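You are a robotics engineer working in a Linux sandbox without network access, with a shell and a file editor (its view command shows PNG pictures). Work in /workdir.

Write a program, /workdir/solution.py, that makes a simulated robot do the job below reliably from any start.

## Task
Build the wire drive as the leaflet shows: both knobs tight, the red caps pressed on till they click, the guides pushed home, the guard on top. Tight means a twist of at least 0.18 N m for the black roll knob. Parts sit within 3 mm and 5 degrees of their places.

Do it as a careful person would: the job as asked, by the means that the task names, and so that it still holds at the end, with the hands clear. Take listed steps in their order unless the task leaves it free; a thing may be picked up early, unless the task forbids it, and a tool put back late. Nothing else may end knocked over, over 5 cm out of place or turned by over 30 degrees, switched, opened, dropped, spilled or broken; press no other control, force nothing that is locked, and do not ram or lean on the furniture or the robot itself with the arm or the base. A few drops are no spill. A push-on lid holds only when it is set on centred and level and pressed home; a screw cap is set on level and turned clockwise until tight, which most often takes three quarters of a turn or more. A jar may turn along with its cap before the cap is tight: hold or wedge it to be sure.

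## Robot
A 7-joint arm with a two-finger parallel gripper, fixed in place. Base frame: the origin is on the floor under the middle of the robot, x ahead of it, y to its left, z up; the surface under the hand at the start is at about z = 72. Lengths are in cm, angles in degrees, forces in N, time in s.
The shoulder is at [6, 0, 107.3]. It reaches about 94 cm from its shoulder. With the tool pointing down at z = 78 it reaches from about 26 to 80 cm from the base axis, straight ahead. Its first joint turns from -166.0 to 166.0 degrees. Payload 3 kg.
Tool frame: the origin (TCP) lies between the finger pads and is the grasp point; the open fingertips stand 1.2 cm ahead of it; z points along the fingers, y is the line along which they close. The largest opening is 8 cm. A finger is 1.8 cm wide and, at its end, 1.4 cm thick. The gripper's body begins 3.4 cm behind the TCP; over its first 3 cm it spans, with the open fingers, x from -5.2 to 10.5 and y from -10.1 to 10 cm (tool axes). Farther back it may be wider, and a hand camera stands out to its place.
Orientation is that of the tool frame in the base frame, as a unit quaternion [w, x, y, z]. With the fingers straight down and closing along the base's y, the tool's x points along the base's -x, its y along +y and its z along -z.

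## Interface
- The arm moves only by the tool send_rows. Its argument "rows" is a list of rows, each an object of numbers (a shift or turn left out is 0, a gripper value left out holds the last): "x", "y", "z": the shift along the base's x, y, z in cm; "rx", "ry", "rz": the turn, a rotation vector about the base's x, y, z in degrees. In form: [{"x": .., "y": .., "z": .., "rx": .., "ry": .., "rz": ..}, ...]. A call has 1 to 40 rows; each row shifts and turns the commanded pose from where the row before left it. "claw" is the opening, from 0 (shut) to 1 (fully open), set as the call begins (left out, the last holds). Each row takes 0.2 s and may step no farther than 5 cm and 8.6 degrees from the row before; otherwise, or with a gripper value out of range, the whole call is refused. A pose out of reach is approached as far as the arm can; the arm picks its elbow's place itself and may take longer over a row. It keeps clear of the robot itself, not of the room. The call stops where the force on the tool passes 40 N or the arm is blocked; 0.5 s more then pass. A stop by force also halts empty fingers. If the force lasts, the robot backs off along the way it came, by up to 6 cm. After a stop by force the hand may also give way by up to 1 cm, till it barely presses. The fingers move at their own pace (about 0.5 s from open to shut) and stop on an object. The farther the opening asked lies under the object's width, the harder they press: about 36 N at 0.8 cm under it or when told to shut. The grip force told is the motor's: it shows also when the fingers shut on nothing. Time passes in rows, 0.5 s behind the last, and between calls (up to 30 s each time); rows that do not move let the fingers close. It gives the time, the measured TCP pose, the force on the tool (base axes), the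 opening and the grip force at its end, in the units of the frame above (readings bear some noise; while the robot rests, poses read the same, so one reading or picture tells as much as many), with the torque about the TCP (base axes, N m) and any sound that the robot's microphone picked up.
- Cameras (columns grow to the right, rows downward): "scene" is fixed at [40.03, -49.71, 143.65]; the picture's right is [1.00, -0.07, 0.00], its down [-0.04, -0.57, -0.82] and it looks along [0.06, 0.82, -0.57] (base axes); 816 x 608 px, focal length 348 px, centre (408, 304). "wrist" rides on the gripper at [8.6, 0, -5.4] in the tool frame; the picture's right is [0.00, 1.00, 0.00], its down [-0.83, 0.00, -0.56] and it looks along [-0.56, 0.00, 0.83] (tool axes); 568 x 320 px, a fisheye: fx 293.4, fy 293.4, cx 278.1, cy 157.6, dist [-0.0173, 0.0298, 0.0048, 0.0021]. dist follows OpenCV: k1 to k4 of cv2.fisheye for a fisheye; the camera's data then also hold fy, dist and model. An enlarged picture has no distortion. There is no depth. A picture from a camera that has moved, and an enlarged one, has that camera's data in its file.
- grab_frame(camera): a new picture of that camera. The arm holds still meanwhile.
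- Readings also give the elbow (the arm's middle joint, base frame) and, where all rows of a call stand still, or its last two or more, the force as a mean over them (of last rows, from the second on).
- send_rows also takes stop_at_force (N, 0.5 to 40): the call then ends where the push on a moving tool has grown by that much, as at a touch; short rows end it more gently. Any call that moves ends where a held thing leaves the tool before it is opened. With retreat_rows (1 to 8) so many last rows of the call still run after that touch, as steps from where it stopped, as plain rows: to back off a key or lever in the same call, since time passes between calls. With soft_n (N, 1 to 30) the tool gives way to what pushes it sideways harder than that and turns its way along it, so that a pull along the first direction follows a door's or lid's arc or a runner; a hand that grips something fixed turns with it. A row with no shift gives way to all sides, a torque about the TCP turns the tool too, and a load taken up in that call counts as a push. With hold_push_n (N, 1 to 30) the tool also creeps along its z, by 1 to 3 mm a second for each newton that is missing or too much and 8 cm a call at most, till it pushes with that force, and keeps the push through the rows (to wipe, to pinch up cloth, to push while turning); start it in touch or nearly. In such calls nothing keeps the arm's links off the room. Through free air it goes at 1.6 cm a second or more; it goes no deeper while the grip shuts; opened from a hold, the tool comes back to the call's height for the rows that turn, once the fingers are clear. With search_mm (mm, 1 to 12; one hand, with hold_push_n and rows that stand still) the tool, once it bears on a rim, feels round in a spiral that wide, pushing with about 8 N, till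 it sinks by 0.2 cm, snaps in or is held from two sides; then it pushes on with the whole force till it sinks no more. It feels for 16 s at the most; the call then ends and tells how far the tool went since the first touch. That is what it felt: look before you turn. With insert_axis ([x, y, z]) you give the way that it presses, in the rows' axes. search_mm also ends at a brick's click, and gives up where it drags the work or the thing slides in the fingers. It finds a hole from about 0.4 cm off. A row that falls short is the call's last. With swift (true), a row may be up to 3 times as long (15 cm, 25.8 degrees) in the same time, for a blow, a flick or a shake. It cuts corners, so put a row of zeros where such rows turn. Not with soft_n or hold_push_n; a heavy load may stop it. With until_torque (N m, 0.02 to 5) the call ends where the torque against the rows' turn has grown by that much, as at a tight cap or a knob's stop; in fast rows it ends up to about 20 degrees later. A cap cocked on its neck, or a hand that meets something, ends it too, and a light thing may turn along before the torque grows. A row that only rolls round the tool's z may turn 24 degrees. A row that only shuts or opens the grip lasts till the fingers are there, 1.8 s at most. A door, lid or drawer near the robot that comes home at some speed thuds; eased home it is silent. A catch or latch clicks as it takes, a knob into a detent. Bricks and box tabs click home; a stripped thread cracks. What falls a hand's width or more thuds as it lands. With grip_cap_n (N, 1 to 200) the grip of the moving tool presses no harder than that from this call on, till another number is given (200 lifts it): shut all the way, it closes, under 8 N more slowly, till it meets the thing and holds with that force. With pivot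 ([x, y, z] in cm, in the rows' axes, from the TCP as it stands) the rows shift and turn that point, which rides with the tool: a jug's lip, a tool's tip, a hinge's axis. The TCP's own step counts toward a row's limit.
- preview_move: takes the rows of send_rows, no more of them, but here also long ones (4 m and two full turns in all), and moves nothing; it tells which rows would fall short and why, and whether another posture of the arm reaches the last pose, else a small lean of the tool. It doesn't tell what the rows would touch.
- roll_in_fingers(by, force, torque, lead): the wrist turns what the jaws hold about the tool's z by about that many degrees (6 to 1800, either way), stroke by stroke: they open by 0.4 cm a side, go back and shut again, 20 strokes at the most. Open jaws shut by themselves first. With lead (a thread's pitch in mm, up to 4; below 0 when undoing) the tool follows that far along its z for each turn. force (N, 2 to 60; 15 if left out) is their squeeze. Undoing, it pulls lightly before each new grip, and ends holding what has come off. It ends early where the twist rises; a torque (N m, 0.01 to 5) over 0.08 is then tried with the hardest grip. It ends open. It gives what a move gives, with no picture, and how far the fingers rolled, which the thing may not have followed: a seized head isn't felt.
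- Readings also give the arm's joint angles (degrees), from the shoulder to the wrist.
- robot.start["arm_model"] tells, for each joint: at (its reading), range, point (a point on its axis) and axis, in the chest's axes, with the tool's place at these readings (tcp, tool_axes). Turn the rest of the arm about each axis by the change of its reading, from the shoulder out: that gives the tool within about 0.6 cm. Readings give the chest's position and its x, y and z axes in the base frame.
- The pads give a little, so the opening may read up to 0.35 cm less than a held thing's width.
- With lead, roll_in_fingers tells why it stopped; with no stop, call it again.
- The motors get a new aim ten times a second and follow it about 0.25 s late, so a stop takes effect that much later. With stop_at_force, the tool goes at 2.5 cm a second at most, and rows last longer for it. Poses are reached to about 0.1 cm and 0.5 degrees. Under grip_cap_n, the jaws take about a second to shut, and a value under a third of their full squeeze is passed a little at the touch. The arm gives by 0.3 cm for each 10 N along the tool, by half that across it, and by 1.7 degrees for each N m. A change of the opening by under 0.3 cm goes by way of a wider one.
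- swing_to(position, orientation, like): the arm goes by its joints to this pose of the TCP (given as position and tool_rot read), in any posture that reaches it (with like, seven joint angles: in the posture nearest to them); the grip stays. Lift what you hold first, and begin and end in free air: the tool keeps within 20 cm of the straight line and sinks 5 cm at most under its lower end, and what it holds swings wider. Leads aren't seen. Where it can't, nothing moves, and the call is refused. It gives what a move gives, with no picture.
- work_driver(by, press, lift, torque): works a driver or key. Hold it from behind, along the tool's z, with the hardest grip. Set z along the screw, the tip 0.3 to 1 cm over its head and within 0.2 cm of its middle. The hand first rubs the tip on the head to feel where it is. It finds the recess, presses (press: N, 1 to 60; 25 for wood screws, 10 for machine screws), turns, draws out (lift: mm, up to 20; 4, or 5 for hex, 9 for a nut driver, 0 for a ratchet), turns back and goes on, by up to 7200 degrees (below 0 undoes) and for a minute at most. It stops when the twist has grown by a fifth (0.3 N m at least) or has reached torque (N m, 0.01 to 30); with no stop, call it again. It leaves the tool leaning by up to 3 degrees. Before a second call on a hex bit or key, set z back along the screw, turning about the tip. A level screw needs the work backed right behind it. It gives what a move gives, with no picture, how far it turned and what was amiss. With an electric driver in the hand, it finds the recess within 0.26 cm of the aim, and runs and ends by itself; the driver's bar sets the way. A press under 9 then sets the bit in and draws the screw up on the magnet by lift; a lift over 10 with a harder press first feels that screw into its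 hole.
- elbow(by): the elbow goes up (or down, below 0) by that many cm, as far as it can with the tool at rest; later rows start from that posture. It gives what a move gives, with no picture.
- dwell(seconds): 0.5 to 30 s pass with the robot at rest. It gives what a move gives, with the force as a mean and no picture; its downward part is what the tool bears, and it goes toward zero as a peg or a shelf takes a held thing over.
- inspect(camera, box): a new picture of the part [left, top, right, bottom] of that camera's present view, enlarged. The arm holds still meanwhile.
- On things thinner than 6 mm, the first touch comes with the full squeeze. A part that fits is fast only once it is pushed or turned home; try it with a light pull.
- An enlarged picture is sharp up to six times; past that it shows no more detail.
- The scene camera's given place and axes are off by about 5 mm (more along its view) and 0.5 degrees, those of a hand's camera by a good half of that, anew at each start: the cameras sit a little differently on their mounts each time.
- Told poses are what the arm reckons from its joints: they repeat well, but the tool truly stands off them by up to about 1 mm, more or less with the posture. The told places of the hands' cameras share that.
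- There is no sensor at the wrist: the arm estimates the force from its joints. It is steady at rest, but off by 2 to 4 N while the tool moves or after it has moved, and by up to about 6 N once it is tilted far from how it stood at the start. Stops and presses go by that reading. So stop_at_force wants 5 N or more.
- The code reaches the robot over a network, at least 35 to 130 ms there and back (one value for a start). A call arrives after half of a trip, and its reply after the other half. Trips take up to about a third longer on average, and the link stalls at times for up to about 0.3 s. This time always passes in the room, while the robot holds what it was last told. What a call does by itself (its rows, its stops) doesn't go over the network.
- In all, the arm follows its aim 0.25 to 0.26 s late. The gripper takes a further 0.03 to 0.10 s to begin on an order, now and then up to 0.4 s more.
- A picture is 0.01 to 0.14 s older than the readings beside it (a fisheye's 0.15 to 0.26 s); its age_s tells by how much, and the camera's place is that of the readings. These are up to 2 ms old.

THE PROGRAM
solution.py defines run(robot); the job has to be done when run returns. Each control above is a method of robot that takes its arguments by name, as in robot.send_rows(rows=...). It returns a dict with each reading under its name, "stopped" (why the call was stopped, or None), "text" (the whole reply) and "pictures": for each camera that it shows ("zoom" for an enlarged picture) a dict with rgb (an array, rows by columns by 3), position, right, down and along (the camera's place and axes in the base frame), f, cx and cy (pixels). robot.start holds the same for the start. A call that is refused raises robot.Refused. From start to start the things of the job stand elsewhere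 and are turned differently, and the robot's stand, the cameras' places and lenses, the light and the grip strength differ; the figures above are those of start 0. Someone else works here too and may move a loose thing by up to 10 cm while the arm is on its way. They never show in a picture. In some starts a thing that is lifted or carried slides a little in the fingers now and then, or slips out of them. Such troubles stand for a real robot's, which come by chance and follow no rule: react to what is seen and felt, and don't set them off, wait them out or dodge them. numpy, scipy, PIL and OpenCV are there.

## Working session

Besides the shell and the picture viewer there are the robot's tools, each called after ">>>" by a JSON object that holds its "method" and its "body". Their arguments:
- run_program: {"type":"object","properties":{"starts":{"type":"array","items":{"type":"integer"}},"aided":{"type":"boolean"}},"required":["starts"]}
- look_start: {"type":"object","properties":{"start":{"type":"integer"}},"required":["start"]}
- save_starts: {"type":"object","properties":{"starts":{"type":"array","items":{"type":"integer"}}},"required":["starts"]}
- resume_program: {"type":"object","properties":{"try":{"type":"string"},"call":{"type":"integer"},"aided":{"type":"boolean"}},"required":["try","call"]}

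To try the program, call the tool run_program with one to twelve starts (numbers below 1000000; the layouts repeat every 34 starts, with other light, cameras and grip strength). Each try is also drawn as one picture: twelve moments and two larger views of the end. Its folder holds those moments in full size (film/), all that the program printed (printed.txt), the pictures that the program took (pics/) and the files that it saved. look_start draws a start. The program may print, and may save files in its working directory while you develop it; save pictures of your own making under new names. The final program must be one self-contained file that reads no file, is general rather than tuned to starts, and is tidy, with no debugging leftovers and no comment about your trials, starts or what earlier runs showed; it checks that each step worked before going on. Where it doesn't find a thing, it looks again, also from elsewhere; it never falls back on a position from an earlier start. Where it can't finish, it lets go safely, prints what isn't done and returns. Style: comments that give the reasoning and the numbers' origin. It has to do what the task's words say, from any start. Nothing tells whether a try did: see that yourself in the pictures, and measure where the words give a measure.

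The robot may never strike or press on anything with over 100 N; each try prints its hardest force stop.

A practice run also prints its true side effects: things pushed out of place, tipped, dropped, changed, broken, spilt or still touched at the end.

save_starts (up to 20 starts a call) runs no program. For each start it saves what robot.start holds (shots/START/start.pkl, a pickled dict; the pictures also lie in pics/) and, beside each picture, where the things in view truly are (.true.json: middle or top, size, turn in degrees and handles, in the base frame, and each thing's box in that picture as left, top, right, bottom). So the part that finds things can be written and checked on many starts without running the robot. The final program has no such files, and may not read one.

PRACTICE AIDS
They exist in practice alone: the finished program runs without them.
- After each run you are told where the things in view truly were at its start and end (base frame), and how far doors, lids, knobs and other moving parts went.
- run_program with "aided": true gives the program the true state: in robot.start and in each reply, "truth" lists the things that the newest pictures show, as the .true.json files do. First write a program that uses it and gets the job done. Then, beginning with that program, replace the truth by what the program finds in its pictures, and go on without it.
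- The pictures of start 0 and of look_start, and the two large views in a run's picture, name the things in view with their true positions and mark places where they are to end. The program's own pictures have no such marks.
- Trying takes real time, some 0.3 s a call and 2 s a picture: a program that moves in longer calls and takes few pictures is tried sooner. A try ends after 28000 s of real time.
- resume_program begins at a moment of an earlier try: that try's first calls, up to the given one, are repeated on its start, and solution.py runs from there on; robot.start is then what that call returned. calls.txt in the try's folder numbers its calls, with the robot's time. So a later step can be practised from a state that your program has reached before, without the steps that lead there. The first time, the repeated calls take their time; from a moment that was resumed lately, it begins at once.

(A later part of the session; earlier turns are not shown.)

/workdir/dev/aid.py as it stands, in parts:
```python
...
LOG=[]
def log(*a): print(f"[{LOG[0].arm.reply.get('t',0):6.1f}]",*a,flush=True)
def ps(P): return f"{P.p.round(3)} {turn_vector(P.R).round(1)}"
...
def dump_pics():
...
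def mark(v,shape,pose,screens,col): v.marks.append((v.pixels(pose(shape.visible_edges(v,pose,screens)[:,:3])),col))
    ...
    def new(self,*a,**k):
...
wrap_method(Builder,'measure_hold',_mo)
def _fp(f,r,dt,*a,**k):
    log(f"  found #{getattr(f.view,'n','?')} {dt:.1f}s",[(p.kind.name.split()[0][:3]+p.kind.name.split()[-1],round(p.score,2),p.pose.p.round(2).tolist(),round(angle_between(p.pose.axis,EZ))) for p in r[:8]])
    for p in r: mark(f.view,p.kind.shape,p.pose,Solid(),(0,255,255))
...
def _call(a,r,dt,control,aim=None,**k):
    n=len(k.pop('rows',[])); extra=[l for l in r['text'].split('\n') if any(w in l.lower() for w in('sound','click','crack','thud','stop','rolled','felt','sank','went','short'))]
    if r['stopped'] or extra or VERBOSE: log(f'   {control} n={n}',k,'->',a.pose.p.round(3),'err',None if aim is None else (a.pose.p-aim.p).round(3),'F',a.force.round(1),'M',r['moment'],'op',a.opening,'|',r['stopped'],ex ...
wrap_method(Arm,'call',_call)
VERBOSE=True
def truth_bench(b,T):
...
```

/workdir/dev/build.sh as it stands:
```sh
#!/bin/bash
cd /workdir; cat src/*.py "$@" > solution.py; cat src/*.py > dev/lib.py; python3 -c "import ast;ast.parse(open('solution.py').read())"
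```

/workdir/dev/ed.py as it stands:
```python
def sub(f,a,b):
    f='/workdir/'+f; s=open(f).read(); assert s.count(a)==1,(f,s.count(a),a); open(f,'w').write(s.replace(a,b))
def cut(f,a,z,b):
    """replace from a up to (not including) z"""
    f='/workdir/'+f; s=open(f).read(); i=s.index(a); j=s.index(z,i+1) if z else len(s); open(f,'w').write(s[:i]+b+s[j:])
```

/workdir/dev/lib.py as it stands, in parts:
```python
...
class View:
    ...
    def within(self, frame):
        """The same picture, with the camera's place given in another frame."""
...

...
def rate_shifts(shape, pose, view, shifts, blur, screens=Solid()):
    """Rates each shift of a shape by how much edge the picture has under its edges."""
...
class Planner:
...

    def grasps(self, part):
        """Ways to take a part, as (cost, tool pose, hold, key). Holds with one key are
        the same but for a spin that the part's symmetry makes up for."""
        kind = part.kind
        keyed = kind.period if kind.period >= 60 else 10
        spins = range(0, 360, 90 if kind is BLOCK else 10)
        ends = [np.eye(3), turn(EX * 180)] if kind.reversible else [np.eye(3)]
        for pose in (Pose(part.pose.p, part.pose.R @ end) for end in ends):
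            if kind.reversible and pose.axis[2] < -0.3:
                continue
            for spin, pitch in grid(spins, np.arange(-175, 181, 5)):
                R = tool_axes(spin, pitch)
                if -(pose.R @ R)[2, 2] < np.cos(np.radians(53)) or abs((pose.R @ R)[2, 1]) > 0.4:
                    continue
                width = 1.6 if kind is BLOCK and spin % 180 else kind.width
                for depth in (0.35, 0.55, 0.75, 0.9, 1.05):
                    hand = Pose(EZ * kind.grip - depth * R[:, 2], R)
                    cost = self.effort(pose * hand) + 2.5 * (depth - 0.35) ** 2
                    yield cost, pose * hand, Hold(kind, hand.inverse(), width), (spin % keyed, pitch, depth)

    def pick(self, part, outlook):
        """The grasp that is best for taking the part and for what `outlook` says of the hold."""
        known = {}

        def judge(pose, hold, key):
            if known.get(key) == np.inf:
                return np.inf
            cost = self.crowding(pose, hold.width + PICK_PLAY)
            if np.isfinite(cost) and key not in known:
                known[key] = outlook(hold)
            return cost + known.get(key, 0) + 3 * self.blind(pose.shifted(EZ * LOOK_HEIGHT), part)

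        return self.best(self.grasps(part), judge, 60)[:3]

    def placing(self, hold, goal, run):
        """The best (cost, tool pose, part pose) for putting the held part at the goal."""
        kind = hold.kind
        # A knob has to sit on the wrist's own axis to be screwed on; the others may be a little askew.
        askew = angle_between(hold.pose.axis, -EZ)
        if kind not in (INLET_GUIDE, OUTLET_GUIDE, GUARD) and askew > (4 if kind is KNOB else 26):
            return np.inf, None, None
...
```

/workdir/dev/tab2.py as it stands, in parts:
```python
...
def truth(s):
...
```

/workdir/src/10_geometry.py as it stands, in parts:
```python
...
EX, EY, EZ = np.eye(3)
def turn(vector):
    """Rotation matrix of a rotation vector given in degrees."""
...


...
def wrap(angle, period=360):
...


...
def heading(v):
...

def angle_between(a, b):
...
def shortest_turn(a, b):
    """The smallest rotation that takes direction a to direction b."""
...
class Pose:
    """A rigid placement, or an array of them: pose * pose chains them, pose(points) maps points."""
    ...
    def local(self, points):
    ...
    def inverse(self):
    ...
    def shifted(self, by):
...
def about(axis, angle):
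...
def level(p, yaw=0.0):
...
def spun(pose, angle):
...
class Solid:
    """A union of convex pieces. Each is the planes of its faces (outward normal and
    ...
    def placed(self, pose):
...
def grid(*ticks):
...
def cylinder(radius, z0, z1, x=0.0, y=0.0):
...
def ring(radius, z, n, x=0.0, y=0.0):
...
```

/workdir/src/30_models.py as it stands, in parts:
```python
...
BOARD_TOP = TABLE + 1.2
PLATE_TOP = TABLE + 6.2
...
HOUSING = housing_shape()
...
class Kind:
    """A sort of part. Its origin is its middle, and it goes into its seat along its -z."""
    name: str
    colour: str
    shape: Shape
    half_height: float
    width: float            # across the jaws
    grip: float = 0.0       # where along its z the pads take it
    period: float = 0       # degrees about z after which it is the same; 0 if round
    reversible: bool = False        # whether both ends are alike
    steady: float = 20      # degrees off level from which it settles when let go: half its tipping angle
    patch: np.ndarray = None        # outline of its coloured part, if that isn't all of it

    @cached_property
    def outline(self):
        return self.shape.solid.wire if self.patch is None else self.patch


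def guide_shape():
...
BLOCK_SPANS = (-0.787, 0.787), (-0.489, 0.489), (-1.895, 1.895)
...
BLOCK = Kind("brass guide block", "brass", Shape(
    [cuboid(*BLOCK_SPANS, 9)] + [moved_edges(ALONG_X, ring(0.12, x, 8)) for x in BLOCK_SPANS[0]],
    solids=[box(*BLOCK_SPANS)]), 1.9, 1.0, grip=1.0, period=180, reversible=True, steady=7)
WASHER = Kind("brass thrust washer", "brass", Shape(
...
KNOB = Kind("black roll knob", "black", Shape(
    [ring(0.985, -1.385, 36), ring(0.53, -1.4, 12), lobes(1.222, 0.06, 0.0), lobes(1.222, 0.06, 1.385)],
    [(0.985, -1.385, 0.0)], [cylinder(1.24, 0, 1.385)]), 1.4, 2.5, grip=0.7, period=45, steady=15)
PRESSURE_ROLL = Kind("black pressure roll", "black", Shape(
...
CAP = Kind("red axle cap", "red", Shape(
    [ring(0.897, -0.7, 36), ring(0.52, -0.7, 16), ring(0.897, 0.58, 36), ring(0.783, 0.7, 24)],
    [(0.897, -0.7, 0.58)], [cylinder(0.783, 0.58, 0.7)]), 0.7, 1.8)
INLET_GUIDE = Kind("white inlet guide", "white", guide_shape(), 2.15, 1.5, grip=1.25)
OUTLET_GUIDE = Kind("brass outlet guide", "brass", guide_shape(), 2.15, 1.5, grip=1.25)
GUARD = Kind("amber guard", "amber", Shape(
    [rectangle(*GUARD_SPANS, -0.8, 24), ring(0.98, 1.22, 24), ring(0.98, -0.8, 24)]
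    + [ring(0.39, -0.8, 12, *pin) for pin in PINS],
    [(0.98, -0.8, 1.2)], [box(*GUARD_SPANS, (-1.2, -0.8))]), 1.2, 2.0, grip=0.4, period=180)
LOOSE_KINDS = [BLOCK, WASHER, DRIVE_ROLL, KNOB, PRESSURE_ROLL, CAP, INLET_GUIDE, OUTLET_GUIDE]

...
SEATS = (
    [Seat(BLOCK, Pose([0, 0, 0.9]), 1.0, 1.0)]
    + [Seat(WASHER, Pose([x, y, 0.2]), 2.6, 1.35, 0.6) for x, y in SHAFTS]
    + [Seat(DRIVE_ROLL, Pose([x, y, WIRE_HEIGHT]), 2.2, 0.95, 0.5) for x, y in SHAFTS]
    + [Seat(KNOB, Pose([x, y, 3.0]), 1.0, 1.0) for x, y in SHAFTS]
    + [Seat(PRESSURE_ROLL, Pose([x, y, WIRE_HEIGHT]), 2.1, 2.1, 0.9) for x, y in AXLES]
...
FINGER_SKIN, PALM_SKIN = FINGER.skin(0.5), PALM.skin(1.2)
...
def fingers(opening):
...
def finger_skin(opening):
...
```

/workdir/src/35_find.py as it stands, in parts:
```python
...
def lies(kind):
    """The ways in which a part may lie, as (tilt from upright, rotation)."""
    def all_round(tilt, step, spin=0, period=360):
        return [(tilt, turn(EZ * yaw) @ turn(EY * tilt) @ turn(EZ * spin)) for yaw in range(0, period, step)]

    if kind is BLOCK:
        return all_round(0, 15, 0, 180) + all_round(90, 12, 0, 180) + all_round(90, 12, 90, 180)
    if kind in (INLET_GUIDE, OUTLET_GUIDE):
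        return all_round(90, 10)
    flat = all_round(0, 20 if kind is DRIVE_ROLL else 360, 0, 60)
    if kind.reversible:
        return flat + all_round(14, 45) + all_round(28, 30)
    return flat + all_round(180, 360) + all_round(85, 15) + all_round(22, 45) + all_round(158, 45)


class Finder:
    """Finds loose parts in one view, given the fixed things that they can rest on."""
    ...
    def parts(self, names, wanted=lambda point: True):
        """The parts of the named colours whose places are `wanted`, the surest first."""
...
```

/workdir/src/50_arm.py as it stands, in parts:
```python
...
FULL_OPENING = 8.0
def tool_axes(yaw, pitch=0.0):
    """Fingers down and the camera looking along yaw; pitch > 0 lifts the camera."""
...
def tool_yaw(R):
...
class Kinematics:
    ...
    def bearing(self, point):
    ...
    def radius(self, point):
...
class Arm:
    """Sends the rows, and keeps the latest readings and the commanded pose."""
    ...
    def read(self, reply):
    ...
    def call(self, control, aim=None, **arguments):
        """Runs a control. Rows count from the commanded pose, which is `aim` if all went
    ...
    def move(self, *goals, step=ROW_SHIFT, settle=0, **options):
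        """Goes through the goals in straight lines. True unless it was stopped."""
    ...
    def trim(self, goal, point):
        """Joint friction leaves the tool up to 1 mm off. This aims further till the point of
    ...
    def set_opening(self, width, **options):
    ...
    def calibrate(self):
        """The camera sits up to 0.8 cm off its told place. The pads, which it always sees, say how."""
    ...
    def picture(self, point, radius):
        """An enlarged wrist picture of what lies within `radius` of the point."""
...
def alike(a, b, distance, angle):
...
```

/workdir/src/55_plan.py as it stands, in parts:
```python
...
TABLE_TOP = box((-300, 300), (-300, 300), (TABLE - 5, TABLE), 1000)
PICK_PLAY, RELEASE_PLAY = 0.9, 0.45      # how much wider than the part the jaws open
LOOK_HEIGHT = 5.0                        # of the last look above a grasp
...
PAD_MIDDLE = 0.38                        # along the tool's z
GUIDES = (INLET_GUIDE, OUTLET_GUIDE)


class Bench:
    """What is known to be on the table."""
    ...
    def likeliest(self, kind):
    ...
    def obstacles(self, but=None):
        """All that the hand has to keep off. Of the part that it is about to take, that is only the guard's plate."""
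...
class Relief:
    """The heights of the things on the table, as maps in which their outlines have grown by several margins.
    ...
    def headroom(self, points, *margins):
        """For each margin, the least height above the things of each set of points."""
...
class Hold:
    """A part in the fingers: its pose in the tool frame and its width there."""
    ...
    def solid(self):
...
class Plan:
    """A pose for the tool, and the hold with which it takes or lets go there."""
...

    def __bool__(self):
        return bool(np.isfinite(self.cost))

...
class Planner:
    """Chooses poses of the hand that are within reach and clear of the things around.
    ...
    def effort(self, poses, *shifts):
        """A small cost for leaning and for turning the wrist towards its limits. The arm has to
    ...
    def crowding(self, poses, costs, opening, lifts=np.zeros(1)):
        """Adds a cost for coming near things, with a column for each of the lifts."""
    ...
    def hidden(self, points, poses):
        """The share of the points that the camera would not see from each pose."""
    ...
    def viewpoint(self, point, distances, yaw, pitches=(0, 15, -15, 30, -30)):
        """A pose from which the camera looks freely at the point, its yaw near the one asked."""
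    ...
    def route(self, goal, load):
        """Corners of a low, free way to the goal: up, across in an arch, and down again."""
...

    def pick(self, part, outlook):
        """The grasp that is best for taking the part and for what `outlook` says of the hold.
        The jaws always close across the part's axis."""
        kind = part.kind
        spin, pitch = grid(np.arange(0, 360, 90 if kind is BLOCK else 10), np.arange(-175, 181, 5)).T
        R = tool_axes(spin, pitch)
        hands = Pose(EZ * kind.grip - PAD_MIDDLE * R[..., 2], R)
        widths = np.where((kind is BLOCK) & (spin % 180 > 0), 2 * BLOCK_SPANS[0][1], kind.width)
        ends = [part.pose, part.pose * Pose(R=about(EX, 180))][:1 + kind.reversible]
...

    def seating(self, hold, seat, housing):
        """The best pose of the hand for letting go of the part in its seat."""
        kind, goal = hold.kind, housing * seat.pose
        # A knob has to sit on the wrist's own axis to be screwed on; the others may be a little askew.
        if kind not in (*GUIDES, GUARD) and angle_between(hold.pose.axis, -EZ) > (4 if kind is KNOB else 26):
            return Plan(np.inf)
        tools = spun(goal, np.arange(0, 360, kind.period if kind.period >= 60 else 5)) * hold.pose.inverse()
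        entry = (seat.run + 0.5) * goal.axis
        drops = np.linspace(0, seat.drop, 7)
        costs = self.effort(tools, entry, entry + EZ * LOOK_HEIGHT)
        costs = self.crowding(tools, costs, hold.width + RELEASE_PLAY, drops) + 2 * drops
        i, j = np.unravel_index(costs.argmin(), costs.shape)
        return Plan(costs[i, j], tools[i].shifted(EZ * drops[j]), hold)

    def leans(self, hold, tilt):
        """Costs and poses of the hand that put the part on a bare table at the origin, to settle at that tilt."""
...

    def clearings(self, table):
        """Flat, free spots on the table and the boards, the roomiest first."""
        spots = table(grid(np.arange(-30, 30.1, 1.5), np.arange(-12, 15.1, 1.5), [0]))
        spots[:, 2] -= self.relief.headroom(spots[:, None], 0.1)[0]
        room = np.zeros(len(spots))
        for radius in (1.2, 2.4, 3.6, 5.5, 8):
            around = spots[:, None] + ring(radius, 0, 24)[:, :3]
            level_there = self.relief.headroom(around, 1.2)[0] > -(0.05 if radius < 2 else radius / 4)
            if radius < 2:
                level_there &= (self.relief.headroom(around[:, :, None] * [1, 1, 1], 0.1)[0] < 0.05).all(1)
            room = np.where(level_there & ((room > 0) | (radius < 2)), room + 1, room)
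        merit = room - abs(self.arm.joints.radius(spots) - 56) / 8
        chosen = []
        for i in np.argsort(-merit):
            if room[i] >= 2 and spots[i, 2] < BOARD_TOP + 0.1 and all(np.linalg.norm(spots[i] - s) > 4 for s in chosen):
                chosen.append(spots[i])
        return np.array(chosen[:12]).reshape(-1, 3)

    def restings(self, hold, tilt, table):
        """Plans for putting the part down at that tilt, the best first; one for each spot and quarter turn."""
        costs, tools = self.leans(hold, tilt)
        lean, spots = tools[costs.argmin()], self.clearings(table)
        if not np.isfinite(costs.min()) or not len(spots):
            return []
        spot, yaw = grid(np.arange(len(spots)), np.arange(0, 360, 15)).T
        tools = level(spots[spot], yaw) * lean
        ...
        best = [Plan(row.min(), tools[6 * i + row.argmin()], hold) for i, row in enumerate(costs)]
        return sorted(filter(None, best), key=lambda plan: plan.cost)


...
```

```bash
cd /workdir/dev && python3 - <<'E'
from ed import *
P='src/55_plan.py'
cut(P,'    def pick(self','    def seating','''    def grasps(self, part):
        """Ways to take a part, the best first. The jaws always close across its axis."""
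        kind = part.kind
        spin, pitch = grid(np.arange(0, 360, 90 if kind is BLOCK else 10), np.arange(-175, 181, 5)).T
        R = tool_axes(spin, pitch)
        hands = Pose(EZ * kind.grip - PAD_MIDDLE * R[..., 2], R)
        widths = np.where((kind is BLOCK) & (spin % 180 > 0), 2 * BLOCK_SPANS[0][1], kind.width)
        ends = [part.pose, part.pose * Pose(R=about(EX, 180))][:1 + kind.reversible]
        lifts = np.array([0, 0.2, 0.35, 0.5, 0.65, 0.8])        # taking it with the pads' ends leaves more room
        plans = []
        for pose in (end for end in ends if not kind.reversible or end.axis[2] > -0.3):
            tools = pose * hands
            costs = self.effort(tools, EZ * LOOK_HEIGHT, EZ * 2 * LOOK_HEIGHT)
            fit = np.isfinite(costs)
            costs[fit] += 3 * self.hidden(pose(0.7 * kind.outline[::6]) + EZ * 0.6, tools[fit].shifted(EZ * LOOK_HEIGHT))
            for width in set(widths):
                table = self.crowding(tools, np.where(widths == width, costs, np.inf), width + PICK_PLAY, lifts)
                table[PAD_MIDDLE - np.outer(tools.axis[:, 2], lifts) > 1.05] = np.inf
                for i, j in np.argwhere(np.isfinite(table)):
                    tool = tools[i].shifted(EZ * lifts[j])
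                    plans.append(Plan(table[i, j] + 2.5 * lifts[j] ** 2, tool, Hold(kind, tool.inverse() * pose, width)))
        return sorted(plans)

    def pick(self, part, seat, housing):
        """The grasp from which the part goes best into its seat. Failing that, one from which it can
        be put down upright, or on its side, to be taken anew; each such step down costs a DETOUR."""
        grasps = self.grasps(part)
        for rank, tilt in enumerate([None, *part.kind.rests]):
            best, known = Plan(np.inf), {}
            for grasp in grasps:
                if grasp.cost > best.cost - 0.3:
                    break
                hold, key = grasp.hold, grasp.hold.key
                if key not in known:
                    known[key] = self.leans(hold, tilt)[0].min() if rank else self.seating(hold, seat, housing).cost
                best = min(best, Plan(grasp.cost + known[key], grasp.tool, hold))
            if best:
                return Plan(best.cost + DETOUR * rank, best.tool, best.hold)
        return Plan(np.inf)

''')
cut(P,'    def clearings','    def restings','''    def clearings(self, table):
        """Flat, free spots on the table and the boards, the roomiest first."""
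        spots = table(grid(np.arange(-30, 30.1, 1.5), np.arange(-12, 15.1, 1.5), [0]))
        spots[:, 2] -= self.relief.headroom(spots[:, None], 0.1)[0]

        def rises(radius, margin):
            return -self.relief.headroom((spots[:, None] + ring(radius, 0, 24)[:, :3])[:, :, None], margin)[0]

        flat = (spots[:, 2] < BOARD_TOP + 0.1) & (abs(np.hstack([rises(r, 0.3) for r in (0.7, 1.4, 2.1)])).max(1) < 0.05)
        crowded = sum(np.clip(rises(radius, 1.2).max(1) / radius, 0, 1) for radius in (2.4, 4, 6, 9))
        costs = crowded + abs(self.arm.joints.radius(spots) - 56) / 16
        chosen = []
        for spot in spots[flat][np.argsort(costs[flat])]:
            if all(np.linalg.norm(spot - other) > 4 for other in chosen):
                chosen.append(spot)
        return np.array(chosen[:12]).reshape(-1, 3)

''')
sub(P,"return sorted(filter(None, best), key=lambda plan: plan.cost)","return sorted(filter(None, best))")
sub(P,'''    def __bool__(self):''','''    def __lt__(self, other):
        return self.cost < other.cost

    def __bool__(self):''')
sub(P,"GUIDES = (INLET_GUIDE, OUTLET_GUIDE)\n","DETOUR = 30                              # a cost above that of any direct way\n")
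M='src/30_models.py'
sub(M,"LOOSE_KINDS = [","GUIDES = INLET_GUIDE, OUTLET_GUIDE\nLOOSE_KINDS = [")
sub(M,'''    steady: float = 20 ''','''    rests: tuple = (0,)     # tilts from upright at which it can be put down, the most useful first
    steady: float = 20 ''')
sub(M,'reversible=True, steady=7)','reversible=True, rests=(0, 90), steady=7)')
sub(M,'period=45, steady=15)','period=45, rests=(0, 90, 180), steady=15)')
sub(M,'[cylinder(0.783, 0.58, 0.7)]), 0.7, 1.8)','[cylinder(0.783, 0.58, 0.7)]), 0.7, 1.8, rests=(0, 90, 180))')
sub(M,'"white", guide_shape(), 2.15, 1.5, grip=1.25)','"white", guide_shape(), 2.15, 1.5, grip=1.25, rests=(90,), steady=12)')
sub(M,'"brass", guide_shape(), 2.15, 1.5, grip=1.25)','"brass", guide_shape(), 2.15, 1.5, grip=1.25, rests=(90,), steady=12)')
sub('src/35_find.py','kind in (INLET_GUIDE, OUTLET_GUIDE)','kind in GUIDES')
E
cat > ../src/70_build.py <<'E'


# ---------------------------------------------------------------------------
# Building
# ---------------------------------------------------------------------------

class Builder:
    def __init__(self, robot):
        self.arm = Arm(robot)
        self.bench = Bench()
        self.white = None
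        self.hold = None

    def planner(self, but=None):
        return Planner(self.arm, self.bench.obstacles(but))

    def travel(self, planner, goal, **options):
        load = self.hold.solid.wire if self.hold else np.zeros((0, 3))
        self.arm.move(*planner.route(goal, load), settle=1, **options)
        return alike(self.arm.pose, goal, 0.6, 3)

    def approach(self, goal, force=8, step=0.5):
        """A slow move that ends at a touch. Gives how far it is from the goal."""
        self.arm.move(goal, step=step, stop_at_force=force)
        return np.linalg.norm(goal.p - self.arm.pose.p)

    # Looking

    def finder(self, view):
        return Finder(view, self.white, TABLE_TOP + self.bench.fixed, self.arm.hand)

    def look_at(self, part):
        """The part as a picture from here shows it, if it is still about there."""
        view = self.arm.picture(part.pose.p, 4.0)
        found = self.finder(view).parts([part.kind.colour], lambda point: np.linalg.norm((point - part.pose.p)[:2]) < 4.5)
        found = [other for other in found if other.kind is part.kind]
        return min(found, key=lambda other: np.linalg.norm(other.pose.p - part.pose.p), default=None)

    def measure_housing(self, view, spread=0.3):
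        screens = self.arm.hand + self.bench.fitted + (self.hold.solid.placed(self.arm.pose) if self.hold else Solid())
        ticks = np.arange(-1.5 * spread, 1.5 * spread + 0.01, 0.08)
        shifts = grid(ticks, ticks, np.arange(-0.24, 0.25, 0.08))
        pose = self.bench.housing
        pose = pose.shifted(shifts[rate_shifts(HOUSING, pose, view, shifts, 0.05, screens).argmax()])
        pose, agreement = fit(HOUSING, pose, [view], [0.2, 0.2, 0.2, 0.15, 0.15, 0.5], [0.15, 0.1, 0.06, 0.04, 0.04], screens)
        if agreement > 0.45:
            self.bench.housing = pose
        return agreement

    def measure_hold(self, view):
        """Finds how the part really sits between the pads, which leave it free along x and z and about y."""
        hold, view, screens = self.hold, view.within(self.arm.pose), fingers(self.arm.opening)
        kind, ticks = hold.kind, np.arange(-0.8, 0.81, 0.08)
        shifts = grid(ticks, [0], ticks)
        guesses = []
        for tilt in (0, -8, 8, -16, 16):
            pose = Pose(hold.pose.p, turn(EY * tilt) @ hold.pose.R)
            rating = rate_shifts(kind.shape, pose, view, shifts, 0.05, screens) - 0.04 * np.linalg.norm(shifts, axis=1)
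            guesses.append((rating.max(), pose.shifted(shifts[rating.argmax()])))
        starts = [hold.pose] + [pose for _, pose in sorted(guesses, key=lambda guess: -guess[0])[:2]]
        spins = (0, 15, 30) if kind is KNOB else (0,)
        fits = [fit(kind.shape, spun(start, spin), [view], [0.2, 0.05, 0.2, 3, 5, 5], [0.15, 0.1, 0.06, 0.04, 0.03], screens)
                for start in starts for spin in spins]
        pose, agreement = max(fits, key=lambda found: found[1])
        if agreement > 0.4:
            hold.pose = matched(hold.pose, pose, kind)
        return agreement

    # Taking

    def take(self, planner, part, grasp):
        arm, hold = self.arm, grasp.hold
        above = grasp.tool.shifted(EZ * LOOK_HEIGHT)
        self.travel(planner, above, claw=(hold.width + PICK_PLAY) / FULL_OPENING)
        seen = self.look_at(part)
        if seen is None:
            return False
        now = matched(grasp.part, seen.pose, part.kind)
        pose = now * hold.pose.inverse()
        arm.move(pose.shifted(EZ * (LOOK_HEIGHT - 1.2)))
        if self.approach(pose) > 0.3:
            arm.move(above)
            return False
        hold.pose = arm.pose.inverse() * now
        hold.pose.p[1] = -(hold.pose.R @ (EZ * part.kind.grip))[1]
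        width = arm.set_opening(0)
        if abs(width - hold.width) > 0.4:
            arm.set_opening(hold.width + PICK_PLAY)
            arm.move(above)
            return False
        self.hold = hold
        self.bench.loose.remove(part)
        arm.move(arm.aim.shifted(EZ * 2), step=1.0)
        arm.move(above, settle=1)
        self.measure_hold(arm.picture(arm.pose(hold.pose.p), 3.0))
        return True

    # Fitting

    def line_up(self, place, gap, radius):
        """Measures housing and part in one picture. Gives the tool pose that has the part at its place in the housing."""
        view = self.arm.picture(self.arm.pose(self.hold.pose.p) - gap / 2 * (self.bench.housing * place).axis, radius)
        self.measure_hold(view)
        self.measure_housing(view)
        return self.bench.housing * place * self.hold.pose.inverse()

    def install(self, planner, seat, plan):
        arm = self.arm
        place = self.bench.housing.inverse() * plan.part
        out = plan.part.axis * (seat.run + 0.4)
        self.travel(planner, plan.tool.shifted(out + EZ * LOOK_HEIGHT))
        tool = self.line_up(place, 6, 9)
        arm.move(tool.shifted(out + EZ * 1.5))
        arm.move(tool.shifted(out), step=0.75, settle=1)
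        tool = self.line_up(place, 2, 5.5)
        return self.insert(seat, tool, self.bench.housing * place)


def matched(old, new, kind):
    """The new pose of a part, with its end and spin as near the old ones as its symmetry allows."""
    axis = new.axis * (np.sign(new.axis @ old.axis) if kind.reversible else 1)
    pose = Pose(new.p, shortest_turn(old.axis, axis) @ old.R)
    return spun(pose, wrap(heading(new.R[:, 0] @ pose.R), kind.period)) if kind.period >= 60 else pose
E
cat > x1.py <<'E'
def insert(self,seat,tool,goal):
    arm=self.arm; kind=seat.kind; ax=goal.axis; tip=self.hold.pose([0,0,-kind.half_height]); S=self.bench.housing*seat.pose; drop=S.local(goal.p)[2]
    def depth(): return (S.local(arm.pose(tip))+[0,0,kind.half_height]).round(3)
    def felt(): arm.call('dwell',arm.aim,seconds=.5); return arm.force.round(1)
    for k,off in enumerate([(0,0),(.06,0),(-.06,0),(0,.06),(0,-.06),(.12,0),(-.12,0),(0,.12),(0,-.12)]):
        T=tool.shifted(S.R@[*off,0]); rim=T.shifted(ax*(seat.rim-drop+.2))
        arm.move(rim,step=.5,stop_at_force=10); log('  at rim',depth())
        for _ in range(4):
            miss=rim(tip)-arm.pose(tip); miss-=ax*(miss@ax)
            if np.linalg.norm(miss)<.025: break
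            arm.move(arm.aim.shifted(miss)); log('  trim',depth())
        go=(tool(tip)-arm.pose(tip))@ax
        self.approach(arm.aim.shifted(ax*(go-(0 if drop>.05 else .15))),force=8,step=.2); log('  try',k,depth(),'drop',round(drop,2))
        if depth()[2]<seat.rim-.35 or kind is KNOB: break
        arm.move(arm.aim.shifted(ax*.4))
    if kind is KNOB:
        for i in range(4):
            arm.call('roll_in_fingers',by=1080,force=15,torque=.3,lead=1.0); log(arm.reply['text'].split('chest axes')[1]); log('  screwed',depth())
            if arm.reply['stopped']: break
    if kind is CAP or kind in GUIDES:
        for i in range(12):
            arm.move(arm.aim.shifted(-ax*.1),settle=2); log('  press',depth(),round(arm.force@ax,1))
            if arm.force@ax>28 or 'click' in arm.reply['text']: break
        v=arm.picture(goal.p,5.5); self.measure_hold(v); self.measure_housing(v); arm.move(arm.aim.shifted(ax*.03*max(0,arm.force@ax)))
    arm.set_opening(self.hold.width+RELEASE_PLAY); self.hold=None
    arm.move(arm.aim.shifted(EZ*2),step=1.); arm.move(arm.aim.shifted(EZ*4),settle=1)
    v=arm.picture(goal.p,5.5 if kind is not GUARD else 10); self.measure_housing(v); G=self.bench.housing*seat.pose
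    P,a=max((fit(kind.shape,spun(G,s),[v],[.1,.1,.3,2,2,5],[.2,.15,.1,.05,.04],arm.hand+self.bench.fixed) for s in ((0,15,30) if kind is KNOB else (0,))),key=lambda f:f[1]); mark(v,kind.shape,P,arm.hand,(255,0,255)); log('  seated',round(a,2),ps(G.inverse()*P))
    self.bench.done.append(seat); return True
Builder.insert=insert
def run(robot):
    b=Builder(robot); LOG.append(b); arm=b.arm
    try:
        log('calib',arm.calibrate(),arm.lens.eye)
        T=list(robot.start['truth']); truth_bench(b,T)
        H=b.bench.housing; pl=b.planner(); b.travel(pl,pl.viewpoint(H.p,[36],arm.joints.bearing(H.p),(20,0)).tool); v=arm.picture(H.p,24)
        T+=[t for t in arm.reply['truth'] if not any(t['name']==u['name'] and t['centre']==u['centre'] for u in T)]; b.bench=Bench(); truth_bench(b,T); log([t['name'] for t in T])
        b.measure_housing(v); px=v.rgb.reshape(-1,3).astype(float); sat=1-px.min(1)/px.max(1).clip(1); b.white=np.median(px[(sat<.3)&(px.mean(1)>np.percentile(px.mean(1),50))],0)
        for seat in SEATS[:NSEATS]:
            for attempt in range(2):
                part=b.bench.likeliest(seat.kind)[0]; log('===',seat.kind.name,part.pose.p); pl=b.planner(part)
                b.travel(pl,pl.viewpoint(part.pose.p,[19,23,28],arm.joints.bearing(part.pose.p)).tool,claw=1.); seen=b.look_at(part)
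                if seen: part.pose=seen.pose
                t=time.process_time(); g=pl.pick(part,seat,b.bench.housing)
                log('  plan',round(g.cost,2),g.tool.p,'yaw',round(tool_yaw(g.tool.R)),g.hold.pose.p,'askew',round(angle_between(g.hold.pose.axis,-EZ)),round(time.process_time()-t,1),'s')
                if b.take(pl,part,g):
                    plan=pl.seating(b.hold,seat,b.bench.housing); log('  seating',round(plan.cost,2),'yaw',round(wrap(tool_yaw(plan.tool.R)-b.bench.housing.yaw)))
                    if b.install(pl,seat,plan): break
    finally: dump_pics()
NSEATS=14
E
python3 - <<'E'
from ed import *
sub('dev/aid.py','''def _fp(f,r''','''_look=Builder.look_at
def _look2(b,part):
    return part if part.kind is GUARD else _look(b,part)
Builder.look_at=_look2
def _fp(f,r''')
sub('dev/aid.py',"round(p.score,2)","round(float(p.score),2)")
sub('dev/aid.py',"VERBOSE=True","VERBOSE=False")
sub('dev/aid.py',"'|',r['stopped'],extra)","'|',[e[:110] for e in extra] or r['stopped'])")
E
cat > t6.py <<'E'
import sys,pickle,time,json; from lib import *
exec(open('aid.py').read())
from tab2 import truth
class R: pass
for s in map(int,sys.argv[1:]):
    r=R(); r.start=pickle.load(open(f'/workdir/shots/{s}/start.pkl','rb')); b=Builder(r); LOG[:]=[b]; truth_bench(b,truth(s)); B=b.bench
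    for seat in SEATS:
        part=B.likeliest(seat.kind)[0]; t=time.time(); pl=b.planner(part); t1=time.time(); g=pl.pick(part,seat,B.housing); t2=time.time()
        if g:
            p=pl.seating(g.hold,seat,B.housing); pl.route(g.tool,np.zeros((0,3)))
            print(f'{seat.kind.name:22} {g.cost:5.1f} hold',g.hold.pose.p.round(2),'askew',round(angle_between(g.hold.pose.axis,-EZ)),*(('seat',round(p.cost,1),'yaw',round(wrap(tool_yaw(p.tool.R)-B.housing.yaw)),'drop',round(p.part.p[2]-(B.housing*seat.pose).p[2],2)) if p else ()),f'{t1-t:.1f} {t2-t1:.1f} {time.time()-t2:.1f}')
        else: print(seat.kind.name,'none')
        B.loose.remove(part); B.done.append(seat)
E
cat tab2.py | head -8; ./build.sh dev/aid.py dev/x1.py; python3 t6.py 30
```

```text
import json, numpy as np, pickle
def truth(s):
    th={}
    for c in ['scene','wrist']:
        for t in json.load(open(f'shots/{s}/pics/000_{c}.true.json'))['things']:
            th[(t['name'],tuple(t['centre']))]=t
    return list(th.values())
if __name__=='__main__':Traceback (most recent call last):
  File "/workdir/dev/t6.py", line 6, in <module>
    r=R(); r.start=pickle.load(open(f'/workdir/shots/{s}/start.pkl','rb')); b=Builder(r); LOG[:]=[b]; truth_bench(b,truth(s)); B=b.bench
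                                                                                                                    ~~~~~^^^
  File "/workdir/dev/tab2.py", line 5, in truth
    for t in json.load(open(f'shots/{s}/pics/000_{c}.true.json'))['things']:
                       ~~~~^^^^^^^^^^^^^^^^^^^^^^^^^^^^^^^^^^^^^
FileNotFoundError: [Errno 2] No such file or directory: 'shots/30/pics/000_scene.true.json'
```

```bash
cd /workdir && python3 dev/t6.py 30
```

```text
Traceback (most recent call last):
  File "/workdir/dev/t6.py", line 2, in <module>
    exec(open('aid.py').read())
         ~~~~^^^^^^^^^^
FileNotFoundError: [Errno 2] No such file or directory: 'aid.py'
```

```bash
cd /workdir && sed -i "s#open('aid.py')#open('/workdir/dev/aid.py')#" dev/t6.py && sed -i "s#f'shots#f'/workdir/shots#" dev/tab2.py && python3 dev/t6.py 30
```

```text
brass guide block        0.1 hold [0.   0.   1.38] askew 0 seat 0.1 yaw -180 drop 0.0 0.0 0.0 0.0
brass thrust washer      3.1 hold [-0.13  0.    0.86] askew 15 seat 2.3 yaw -15 drop 0.6 0.0 0.6 0.0
brass thrust washer      2.8 hold [-0.06  0.    1.03] askew 5 seat 1.7 yaw -175 drop 0.5 0.0 0.5 0.0
blue drive roll         31.0 hold [0.   0.   0.73] askew 0 0.0 0.5 0.0
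blue drive roll          5.2 hold [0.   0.   1.03] askew 0 seat 4.1 yaw -150 drop 0.42 0.0 0.5 0.0
black roll knob         30.9 hold [0.18 0.   1.06] askew 15 0.0 0.0 0.0
black roll knob          0.0 hold [0.   0.   1.08] askew 0 seat 0.0 yaw 125 drop 0.0 0.0 0.1 0.0
black pressure roll      4.9 hold [ 0.09 -0.    0.87] askew 10 seat 4.2 yaw 85 drop 0.45 0.0 0.3 0.0
black pressure roll      7.2 hold [0.13 0.   0.86] askew 15 seat 6.3 yaw 95 drop 0.75 0.0 0.2 0.0
red axle cap             1.2 hold [0.   0.   0.73] askew 0 seat 0.7 yaw 75 drop 0.0 0.0 0.1 0.0
red axle cap             1.0 hold [-0.02 -0.    0.58] askew 5 seat 0.8 yaw 35 drop 0.0 0.0 0.4 0.0
white inlet guide       30.9 hold [-1.25  0.    0.73] askew 90 0.0 0.3 0.0
brass outlet guide      30.7 hold [1.25 0.   0.58] askew 90 0.0 1.3 0.0
amber guard              0.0 hold [0.   0.   0.78] askew 0 seat 0.0 yaw 110 drop 0.0 0.0 0.1 0.0
```

```bash
cd /workdir && cat > dev/t7.py <<'E'
import sys,pickle,time,json; from lib import *
np.set_printoptions(suppress=True,precision=2,linewidth=250)
B=Bench(); B.housing=level([0,0,PLATE_TOP])
for n in map(int,sys.argv[1:]):
    seat=SEATS[n]; kind=seat.kind; B.done=SEATS[:n]; rel=Relief(B.fixed); goal=B.housing*seat.pose
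    print(kind.name,seat.pose.p)
    if kind in GUIDES:
        side=np.sign(seat.pose.p[0]); pit=np.arange(-50,51,10)
        for yaw in (0,180):
            R=tool_axes(yaw,pit); T=Pose(goal(EZ*kind.grip)-.38*R[...,2],R)
            print('yaw',yaw,pit); print(rel.headroom(T(finger_skin(kind.width+RELEASE_PLAY)),.1,.3)); print(rel.headroom(T(PALM_SKIN),.3,.6))
        continue
    yaw=np.arange(0,180,10); R=tool_axes(yaw,0); T=Pose(goal(EZ*kind.grip)-.38*R[...,2],R)
    print('yaw     ',' '.join(f'{y:5d}' for y in yaw))
    for nm,pts,ms in (('fing',finger_skin(kind.width+RELEASE_PLAY),(.1,.3)),('palm',PALM_SKIN,(.3,.6))):
        for m,r in zip(ms,rel.headroom(T(pts),*ms)): print(nm,m,' '.join(f'{y:5.1f}' for y in r))
E
python3 dev/t7.py 1 2 3 4 7 8 11 12
```

```text
brass thrust washer [-3.4  -2.03  0.2 ]
yaw          0    10    20    30    40    50    60    70    80    90   100   110   120   130   140   150   160   170
fing 0.1  -1.0  -1.0  -0.9  -0.6  -2.6  -2.8  -2.8  -2.8  -2.8  -2.6  -3.2  -3.4  -3.4  -3.4  -3.3  -0.9  -0.9  -1.0
fing 0.3  -1.0  -1.0  -1.0  -2.5  -2.8  -2.8  -2.8  -2.8  -2.8  -2.8  -3.3  -3.4  -3.4  -3.4  -3.4  -3.2  -1.0  -1.0
palm 0.3   1.0  -1.0  -1.0  -1.0  -1.0  -1.0   0.3  -1.0  -1.2  -2.0  -2.0  -2.0  -2.0  -2.0  -2.0  -1.9  -1.2  -0.0
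palm 0.6  -0.0  -1.0  -1.0  -1.0  -1.0  -1.0  -0.4  -1.0  -1.9  -2.0  -2.0  -2.0  -2.0  -2.0  -2.0  -2.0  -1.5  -0.3
brass thrust washer [ 3.4  -2.03  0.2 ]
yaw          0    10    20    30    40    50    60    70    80    90   100   110   120   130   140   150   160   170
fing 0.1  -1.0  -1.0  -0.9  -0.9  -3.3  -3.4  -3.4  -3.4  -3.2  -2.6  -2.8  -2.8  -2.8  -2.8  -2.6  -0.6  -0.9  -1.0
fing 0.3  -1.0  -1.0  -1.0  -3.2  -3.4  -3.4  -3.4  -3.4  -3.3  -2.8  -2.8  -2.8  -2.8  -2.8  -2.8  -2.5  -1.0  -1.0
palm 0.3  -0.1  -0.7  -0.9  -1.0  -1.0  -1.0  -1.0  -1.0  -1.0  -2.0  -1.0  -1.0  -0.0  -1.9  -2.0  -2.0  -2.0  -1.2
palm 0.6  -0.7  -0.7  -1.0  -1.0  -1.0  -1.0  -1.0  -1.0  -1.0  -2.0  -2.0  -2.0  -0.7  -2.0  -2.0  -2.0  -2.0  -1.9
blue drive roll [-3.4  -2.03  1.  ]
yaw          0    10    20    30    40    50    60    70    80    90   100   110   120   130   140   150   160   170
fing 0.1  -2.2  -2.2  -1.9  -1.8  -2.0  -2.0  -2.0  -2.0  -2.0  -1.8  -3.0  -4.7  -3.0  -4.8  -3.0  -0.8  -1.9  -2.2
fing 0.3  -2.2  -2.2  -2.0  -2.0  -2.0  -2.0  -2.0  -2.0  -2.0  -2.0  -4.8  -4.8  -4.8  -4.8  -4.7  -2.5  -2.0  -2.2
palm 0.3   1.8  -0.2  -0.2  -0.2  -0.2  -0.2   1.1  -0.2  -0.4  -1.2  -1.2  -1.2  -1.2  -1.2  -1.2  -1.1  -0.4   0.8
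palm 0.6   0.8  -0.2  -0.2  -0.2  -0.2  -0.2   0.4  -0.2  -1.1  -1.2  -1.2  -1.2  -1.2  -1.2  -1.2  -1.2  -0.7   0.5
blue drive roll [ 3.4  -2.03  1.  ]
yaw          0    10    20    30    40    50    60    70    80    90   100   110   120   130   140   150   160   170
fing 0.1  -2.2  -2.2  -1.9  -0.8  -3.0  -4.8  -3.0  -4.7  -3.0  -1.8  -2.0  -2.0  -2.0  -2.0  -2.0  -1.8  -1.9  -2.2
fing 0.3  -2.2  -2.2  -2.0  -2.5  -4.7  -4.8  -4.8  -4.8  -4.8  -2.0  -2.0  -2.0  -2.0  -2.0  -2.0  -2.0  -2.0  -2.2
palm 0.3   0.7   0.1  -0.1  -0.2  -0.2  -0.2  -0.2  -0.2  -0.2  -1.2  -0.2  -0.2   0.8  -1.1  -1.2  -1.2  -1.2  -0.4
palm 0.6   0.1   0.1  -0.2  -0.2  -0.2  -0.2  -0.2  -0.2  -0.2  -1.2  -1.2  -1.2   0.1  -1.2  -1.2  -1.2  -1.2  -1.1
black pressure roll [-3.4   2.03  1.  ]
yaw          0    10    20    30    40    50    60    70    80    90   100   110   120   130   140   150   160   170
fing 0.1  -4.2  -4.2  -4.2  -4.1  -3.0  -4.8  -3.0  -4.7  -3.0  -1.8  -2.0  -2.0  -2.0  -2.0  -2.0  -4.1  -4.2  -4.2
fing 0.3  -4.2  -4.2  -4.2  -4.2  -4.7  -4.8  -4.8  -4.8  -4.8  -2.0  -2.0  -2.0  -2.0  -2.0  -2.0  -4.2  -4.2  -4.2
palm 0.3   0.4   0.4  -0.1  -0.2  -0.2  -0.2  -0.2  -0.2  -0.2  -1.2  -0.2  -0.2   0.7  -1.1  -1.2  -1.2  -1.2  -0.4
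palm 0.6   0.4   0.4  -0.2  -0.2  -0.2  -0.2  -0.2  -0.2  -0.2  -1.2  -1.2  -1.2   0.1  -1.2  -1.2  -1.2  -1.2  -1.1
black pressure roll [3.4  2.03 1.  ]
yaw          0    10    20    30    40    50    60    70    80    90   100   110   120   130   140   150   160   170
fing 0.1  -4.2  -4.2  -4.2  -4.1  -2.0  -2.0  -2.0  -2.0  -2.0  -1.8  -3.0  -4.7  -3.0  -4.8  -3.0  -4.1  -4.2  -4.2
fing 0.3  -4.2  -4.2  -4.2  -4.2  -2.0  -2.0  -2.0  -2.0  -2.0  -2.0  -4.8  -4.8  -4.8  -4.8  -4.7  -4.2  -4.2  -4.2
palm 0.3   0.1  -0.3  -0.3  -0.2  -0.3  -0.3   0.7  -0.2  -0.4  -1.2  -1.2  -1.2  -1.2  -1.2  -1.2  -1.1  -0.4   0.4
palm 0.6  -0.3  -0.3  -0.3  -0.3  -0.3  -0.3  -0.3  -0.2  -1.1  -1.2  -1.2  -1.2  -1.2  -1.2  -1.2  -1.2  -0.7   0.4
white inlet guide [-7.25  0.    1.  ]
yaw 0 [-50 -40 -30 -20 -10   0  10  20  30  40  50]
[[-1.23 -1.4  -1.35 -1.53 -1.57 -0.61 -0.99 -1.05 -1.15 -1.33 -1.51]
 [-1.53 -1.5  -1.65 -1.73 -1.69 -1.83 -1.88 -1.64 -1.54 -1.58 -1.51]]
[[ 2.04  4.02  4.92  0.2  -0.95 -1.22 -1.46 -1.45 -1.55 -2.65 -3.77]
 [ 2.04  4.02  4.73 -0.4  -0.95 -1.22 -1.46 -1.45 -1.93 -2.65 -3.77]]
yaw 180 [-50 -40 -30 -20 -10   0  10  20  30  40  50]
[[-1.51 -1.33 -1.15 -1.05 -0.99 -0.61 -1.57 -1.53 -1.35 -1.4  -1.23]
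 [-1.51 -1.58 -1.54 -1.64 -1.88 -1.83 -1.69 -1.73 -1.65 -1.5  -1.53]]
[[-8.55 -6.56 -4.49 -2.37 -1.46 -1.22 -0.95  0.2   4.81  6.48  6.22]
 [-8.55 -6.56 -4.49 -2.37 -1.46 -1.22 -0.95 -0.4   4.81  6.12  6.22]]
brass outlet guide [7.25 0.   1.  ]
yaw 0 [-50 -40 -30 -20 -10   0  10  20  30  40  50]
[[-1.51 -1.33 -1.15 -1.05 -0.99 -0.61 -1.57 -1.53 -1.35 -1.4  -1.23]
 [-1.51 -1.58 -1.54 -1.64 -1.88 -1.83 -1.69 -1.73 -1.65 -1.5  -1.53]]
[[-8.55 -6.56 -4.49 -2.37 -1.46 -1.22 -0.95  0.2   4.81  6.48  6.22]
 [-8.55 -6.56 -4.49 -2.37 -1.46 -1.22 -0.95 -0.4   4.81  6.12  6.22]]
yaw 180 [-50 -40 -30 -20 -10   0  10  20  30  40  50]
[[-1.23 -1.4  -1.35 -1.53 -1.57 -0.61 -0.99 -1.05 -1.15 -1.33 -1.51]
 [-1.53 -1.5  -1.65 -1.73 -1.69 -1.83 -1.88 -1.64 -1.54 -1.58 -1.51]]
[[ 2.04  4.02  4.92  0.2  -0.95 -1.22 -1.46 -1.45 -1.55 -2.65 -3.77]
 [ 2.04  4.02  4.73 -0.4  -0.95 -1.22 -1.46 -1.45 -1.93 -2.65 -4.36]]
```

```bash
cd /workdir && cat > dev/e4.py <<'E'
def run(robot):
    b=Builder(robot); LOG.append(b); arm=b.arm
    arm.calibrate(); truth_bench(b,list(robot.start['truth'])); H=b.bench.housing; pl=b.planner()
    b.travel(pl,pl.viewpoint(H.p,[22],arm.joints.bearing(H.p),(0,15)).tool,claw=0.); b.measure_housing(arm.picture(H.p,9)); H=b.bench.housing
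    pin=H([-7.2,-4.2,6.0]); R=tool_axes(H.yaw+90)
    def probe(x,y,z0,z1):
        top=Pose(pin-R@[x,y,z0],R); arm.move(Pose([*arm.aim.p[:2],max(top.p[2],arm.aim.p[2])],arm.aim.R),Pose([*top.p[:2],max(top.p[2],arm.aim.p[2])],R),top,settle=1)
        arm.trim(top,np.zeros(3)); arm.move(arm.aim.shifted(EZ*(z1-z0)),step=.15,stop_at_force=5)
        print('probe',x,y,'pin in tool',arm.pose.local(pin).round(2),'F',(arm.force@R).round(1),bool(arm.reply['stopped']))
        arm.move(Pose([*arm.aim.p[:2],top.p[2]],R))
    arm.move(Pose([*arm.aim.p[:2],90],arm.aim.R),Pose([*(pin-R@[0,-6,0])[:2],90],R))
    s=np.sign(R[:,1]@H.R[:,0])
    for x,y in [(0,6),(1.5,6),(2.0,6),(2.4,6),(2.8,6),(3.2,6),(3.5,6),(-2.0,6),(-2.6,6),(-3.2,6),(2.0,9),(2.6,9),(0,9.7),(0,10.3)]: probe(x,s*y,-2.9,-7)
    arm.move(arm.aim.shifted(EZ*5)); b.measure_housing(arm.picture(H.p,9)); H=b.bench.housing; pin=H([-7.2,-4.2,6.0])
    for x,y in [(0,1.3),(0,1.55),(0,1.8),(0,2.1),(0,2.5),(0,2.9),(1.0,.8),(1.2,.8),(1.3,1.6)]:
        probe(x,s*y,1.7,-3.6); arm.move(arm.aim.shifted(EZ*3),settle=1); b.measure_housing(arm.picture(H.p,9)); H=b.bench.housing; pin=H([-7.2,-4.2,6.0])
E
dev/build.sh dev/aid.py dev/e4.py
```

```text
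(no output)
```

>>> {"method": "run_program", "body": {"starts": [30], "aided": true}}

```text
start 30: the program ran to its end; ended at 202 s after 151 calls; force stops 0; side effects: none; picture: runs/011_start30/film.png
truly, at the start (base frame, cm): wire drive housing middle [55.0, 42.3, 78.1], turned -42.0 degrees; brass thrust washer middle [26.7, 51.8, 74.2], turned -45.0 degrees; blue drive roll middle [19.9, 50.1, 72.6], turned -134.0 degrees; black pressure roll middle [57.8, 8.7, 72.6], turned -141.0 degrees; brass thrust washer middle [32.7, 45.8, 74.2], turned -45.0 degrees; blue drive roll middle [44.8, 23.8, 72.6], turned -7.0 degrees; black pressure roll middle [42.9, 34.6, 72.6], turned 160.0 degrees; white inlet guide middle [41.2, 65.7, 73.9], turned 45.0 degrees; brass outlet guide middle [63.8, 20.8, 73.9], turned -136.0 degrees; brass guide block middle [26.7, 44.3, 73.9], turned -63.0 degrees; amber guard middle [71.8, 28.3, 75.2], turned -46.0 degrees; black roll knob middle [42.6, 73.7, 73.4], turned -176.0 degrees; red axle cap middle [69.7, 44.7, 72.7], turned 69.0 degrees; black roll knob middle [40.7, 28.1, 73.4], turned 3.0 degrees; red axle cap middle [60.1, 25.6, 73.9], turned -129.0 degrees; roll board middle [36.8, 55.9, 73.3], turned -45.0 degrees
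truly, at the end (base frame, cm): wire drive housing middle [55.0, 42.2, 78.1], turned -41.0 degrees; brass thrust washer middle [26.7, 51.8, 74.2], turned -45.0 degrees; blue drive roll middle [19.9, 50.1, 72.6], turned -134.0 degrees; black pressure roll middle [57.8, 8.7, 72.6], turned -141.0 degrees; brass thrust washer middle [32.7, 45.8, 74.2], turned -45.0 degrees; blue drive roll middle [44.8, 23.8, 72.6], turned -7.0 degrees; black pressure roll middle [42.9, 34.6, 72.6], turned 160.0 degrees; white inlet guide middle [41.2, 65.7, 73.9], turned 45.0 degrees; brass outlet guide middle [63.8, 20.8, 73.9], turned -136.0 degrees; brass guide block middle [26.7, 44.3, 73.9], turned -63.0 degrees; amber guard middle [71.8, 28.3, 75.2], turned -46.0 degrees; black roll knob middle [42.6, 73.7, 73.4], turned -176.0 degrees; red axle cap middle [69.7, 44.7, 72.7], turned 69.0 degrees; black roll knob middle [40.7, 28.1, 73.4], turned 3.0 degrees; red axle cap middle [60.1, 25.6, 73.9], turned -129.0 degrees; roll board middle [36.8, 55.9, 73.3], turned -45.0 degrees
 140.2]   housing #5 a=0.81 [53.104 40.012 78.204] [ -0.3   0.1 -41.8]
[ 150.3]    send_rows n=36 {'stop_at_force': 5} -> [43.36 43.15 82.7 ] err [-0.031  0.04   2.037] F [0.6 1.9 1.5] M [-0.19, 0.21, -0.04] op 0.0 | ['stopped in row 24: the force on the tool changed by as much as was asked; the commanded pose now lies on the r']
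probe 0 -2.1 pin in tool [ 0.01 -2.16 -1.52] F [-1.8  0.8 -1.5] True
[ 152.0]   housing #6 a=0.81 [53.083 39.996 78.147] [ -0.3   0.1 -41.8]
[ 162.9]    send_rows n=36 {'stop_at_force': 5} -> [43.05 43.4  82.03] err [-0.    -0.003  1.449] F [-0.7  0.9  0.3] M [-0.07, 0.0, 0.01] op 0.0 | ['stopped in row 28: the force on the tool changed by as much as was asked; the commanded pose now lies on the r']
probe 0 -2.5 pin in tool [ 0.02 -2.55 -2.15] F [-0.2  1.1 -0.3] True
[ 164.7]   housing #7 a=0.82 [53.104 39.979 78.175] [ -0.3   0.1 -41.8]
[ 176.8]    send_rows n=36 {'stop_at_force': 5} -> [42.71 43.61 81.1 ] err [-0.045  0.003  0.488] F [-0.9  4.   0.6] M [-0.37, -0.03, -0.04] op 0.0 | ['stopped in row 34: the force on the tool changed by as much as was asked; the commanded pose now lies on the r']
probe 0 -2.9 pin in tool [-0.04 -2.96 -3.1 ] F [-2.4  3.3 -0.6] True
[ 178.8]   housing #8 a=0.83 [53.12  40.013 78.202] [ -0.3   0.1 -41.8]
[ 185.2]    send_rows n=36 {'stop_at_force': 5} -> [44.98 43.06 85.44] err [-0.019  0.068  4.806] F [0.9 2.  2.6] M [-0.17, 0.16, -0.04] op 0.0 | ['stopped in row 5: the force on the tool changed by as much as was asked; the commanded pose now lies on the ro']
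probe 1.0 -0.8 pin in tool [ 1.01 -0.9   1.22] F [-2.1  0.7 -2.6] True
[ 187.0]   housing #9 a=0.80 [53.148 40.023 78.175] [ -0.3   0.1 -41.8]
[ 193.0]    send_rows n=36 {'stop_at_force': 5} -> [45.21 43.16 84.45] err [ 0.015 -0.006  3.849] F [-1.7  2.2  2. ] M [-0.28, -0.11, -0.01] op 0.0 | ['stopped in row 12: the force on the tool changed by as much as was asked; the commanded pose now lies on the r']
probe 1.2 -0.8 pin in tool [ 1.21 -0.81  0.25] F [-0.5  2.7 -2. ] True
[ 194.8]   housing #10 a=0.81 [53.123 40.022 78.188] [ -0.4   0.1 -41.7]
[ 200.1]    send_rows n=36 {'stop_at_force': 5} -> [44.63 43.77 84.44] err [-0.002  0.011  3.824] F [1.1 2.3 1.8] M [-0.18, 0.11, -0.05] op 0.0 | ['stopped in row 12: the force on the tool changed by as much as was asked; the commanded pose now lies on the r']
probe 1.3 -1.6 pin in tool [ 1.32 -1.61  0.24] F [-2.4  0.7 -1.8] True
[ 201.9]   housing #11 a=0.80 [53.105 40.017 78.157] [ -0.4   0.  -41.7]
```

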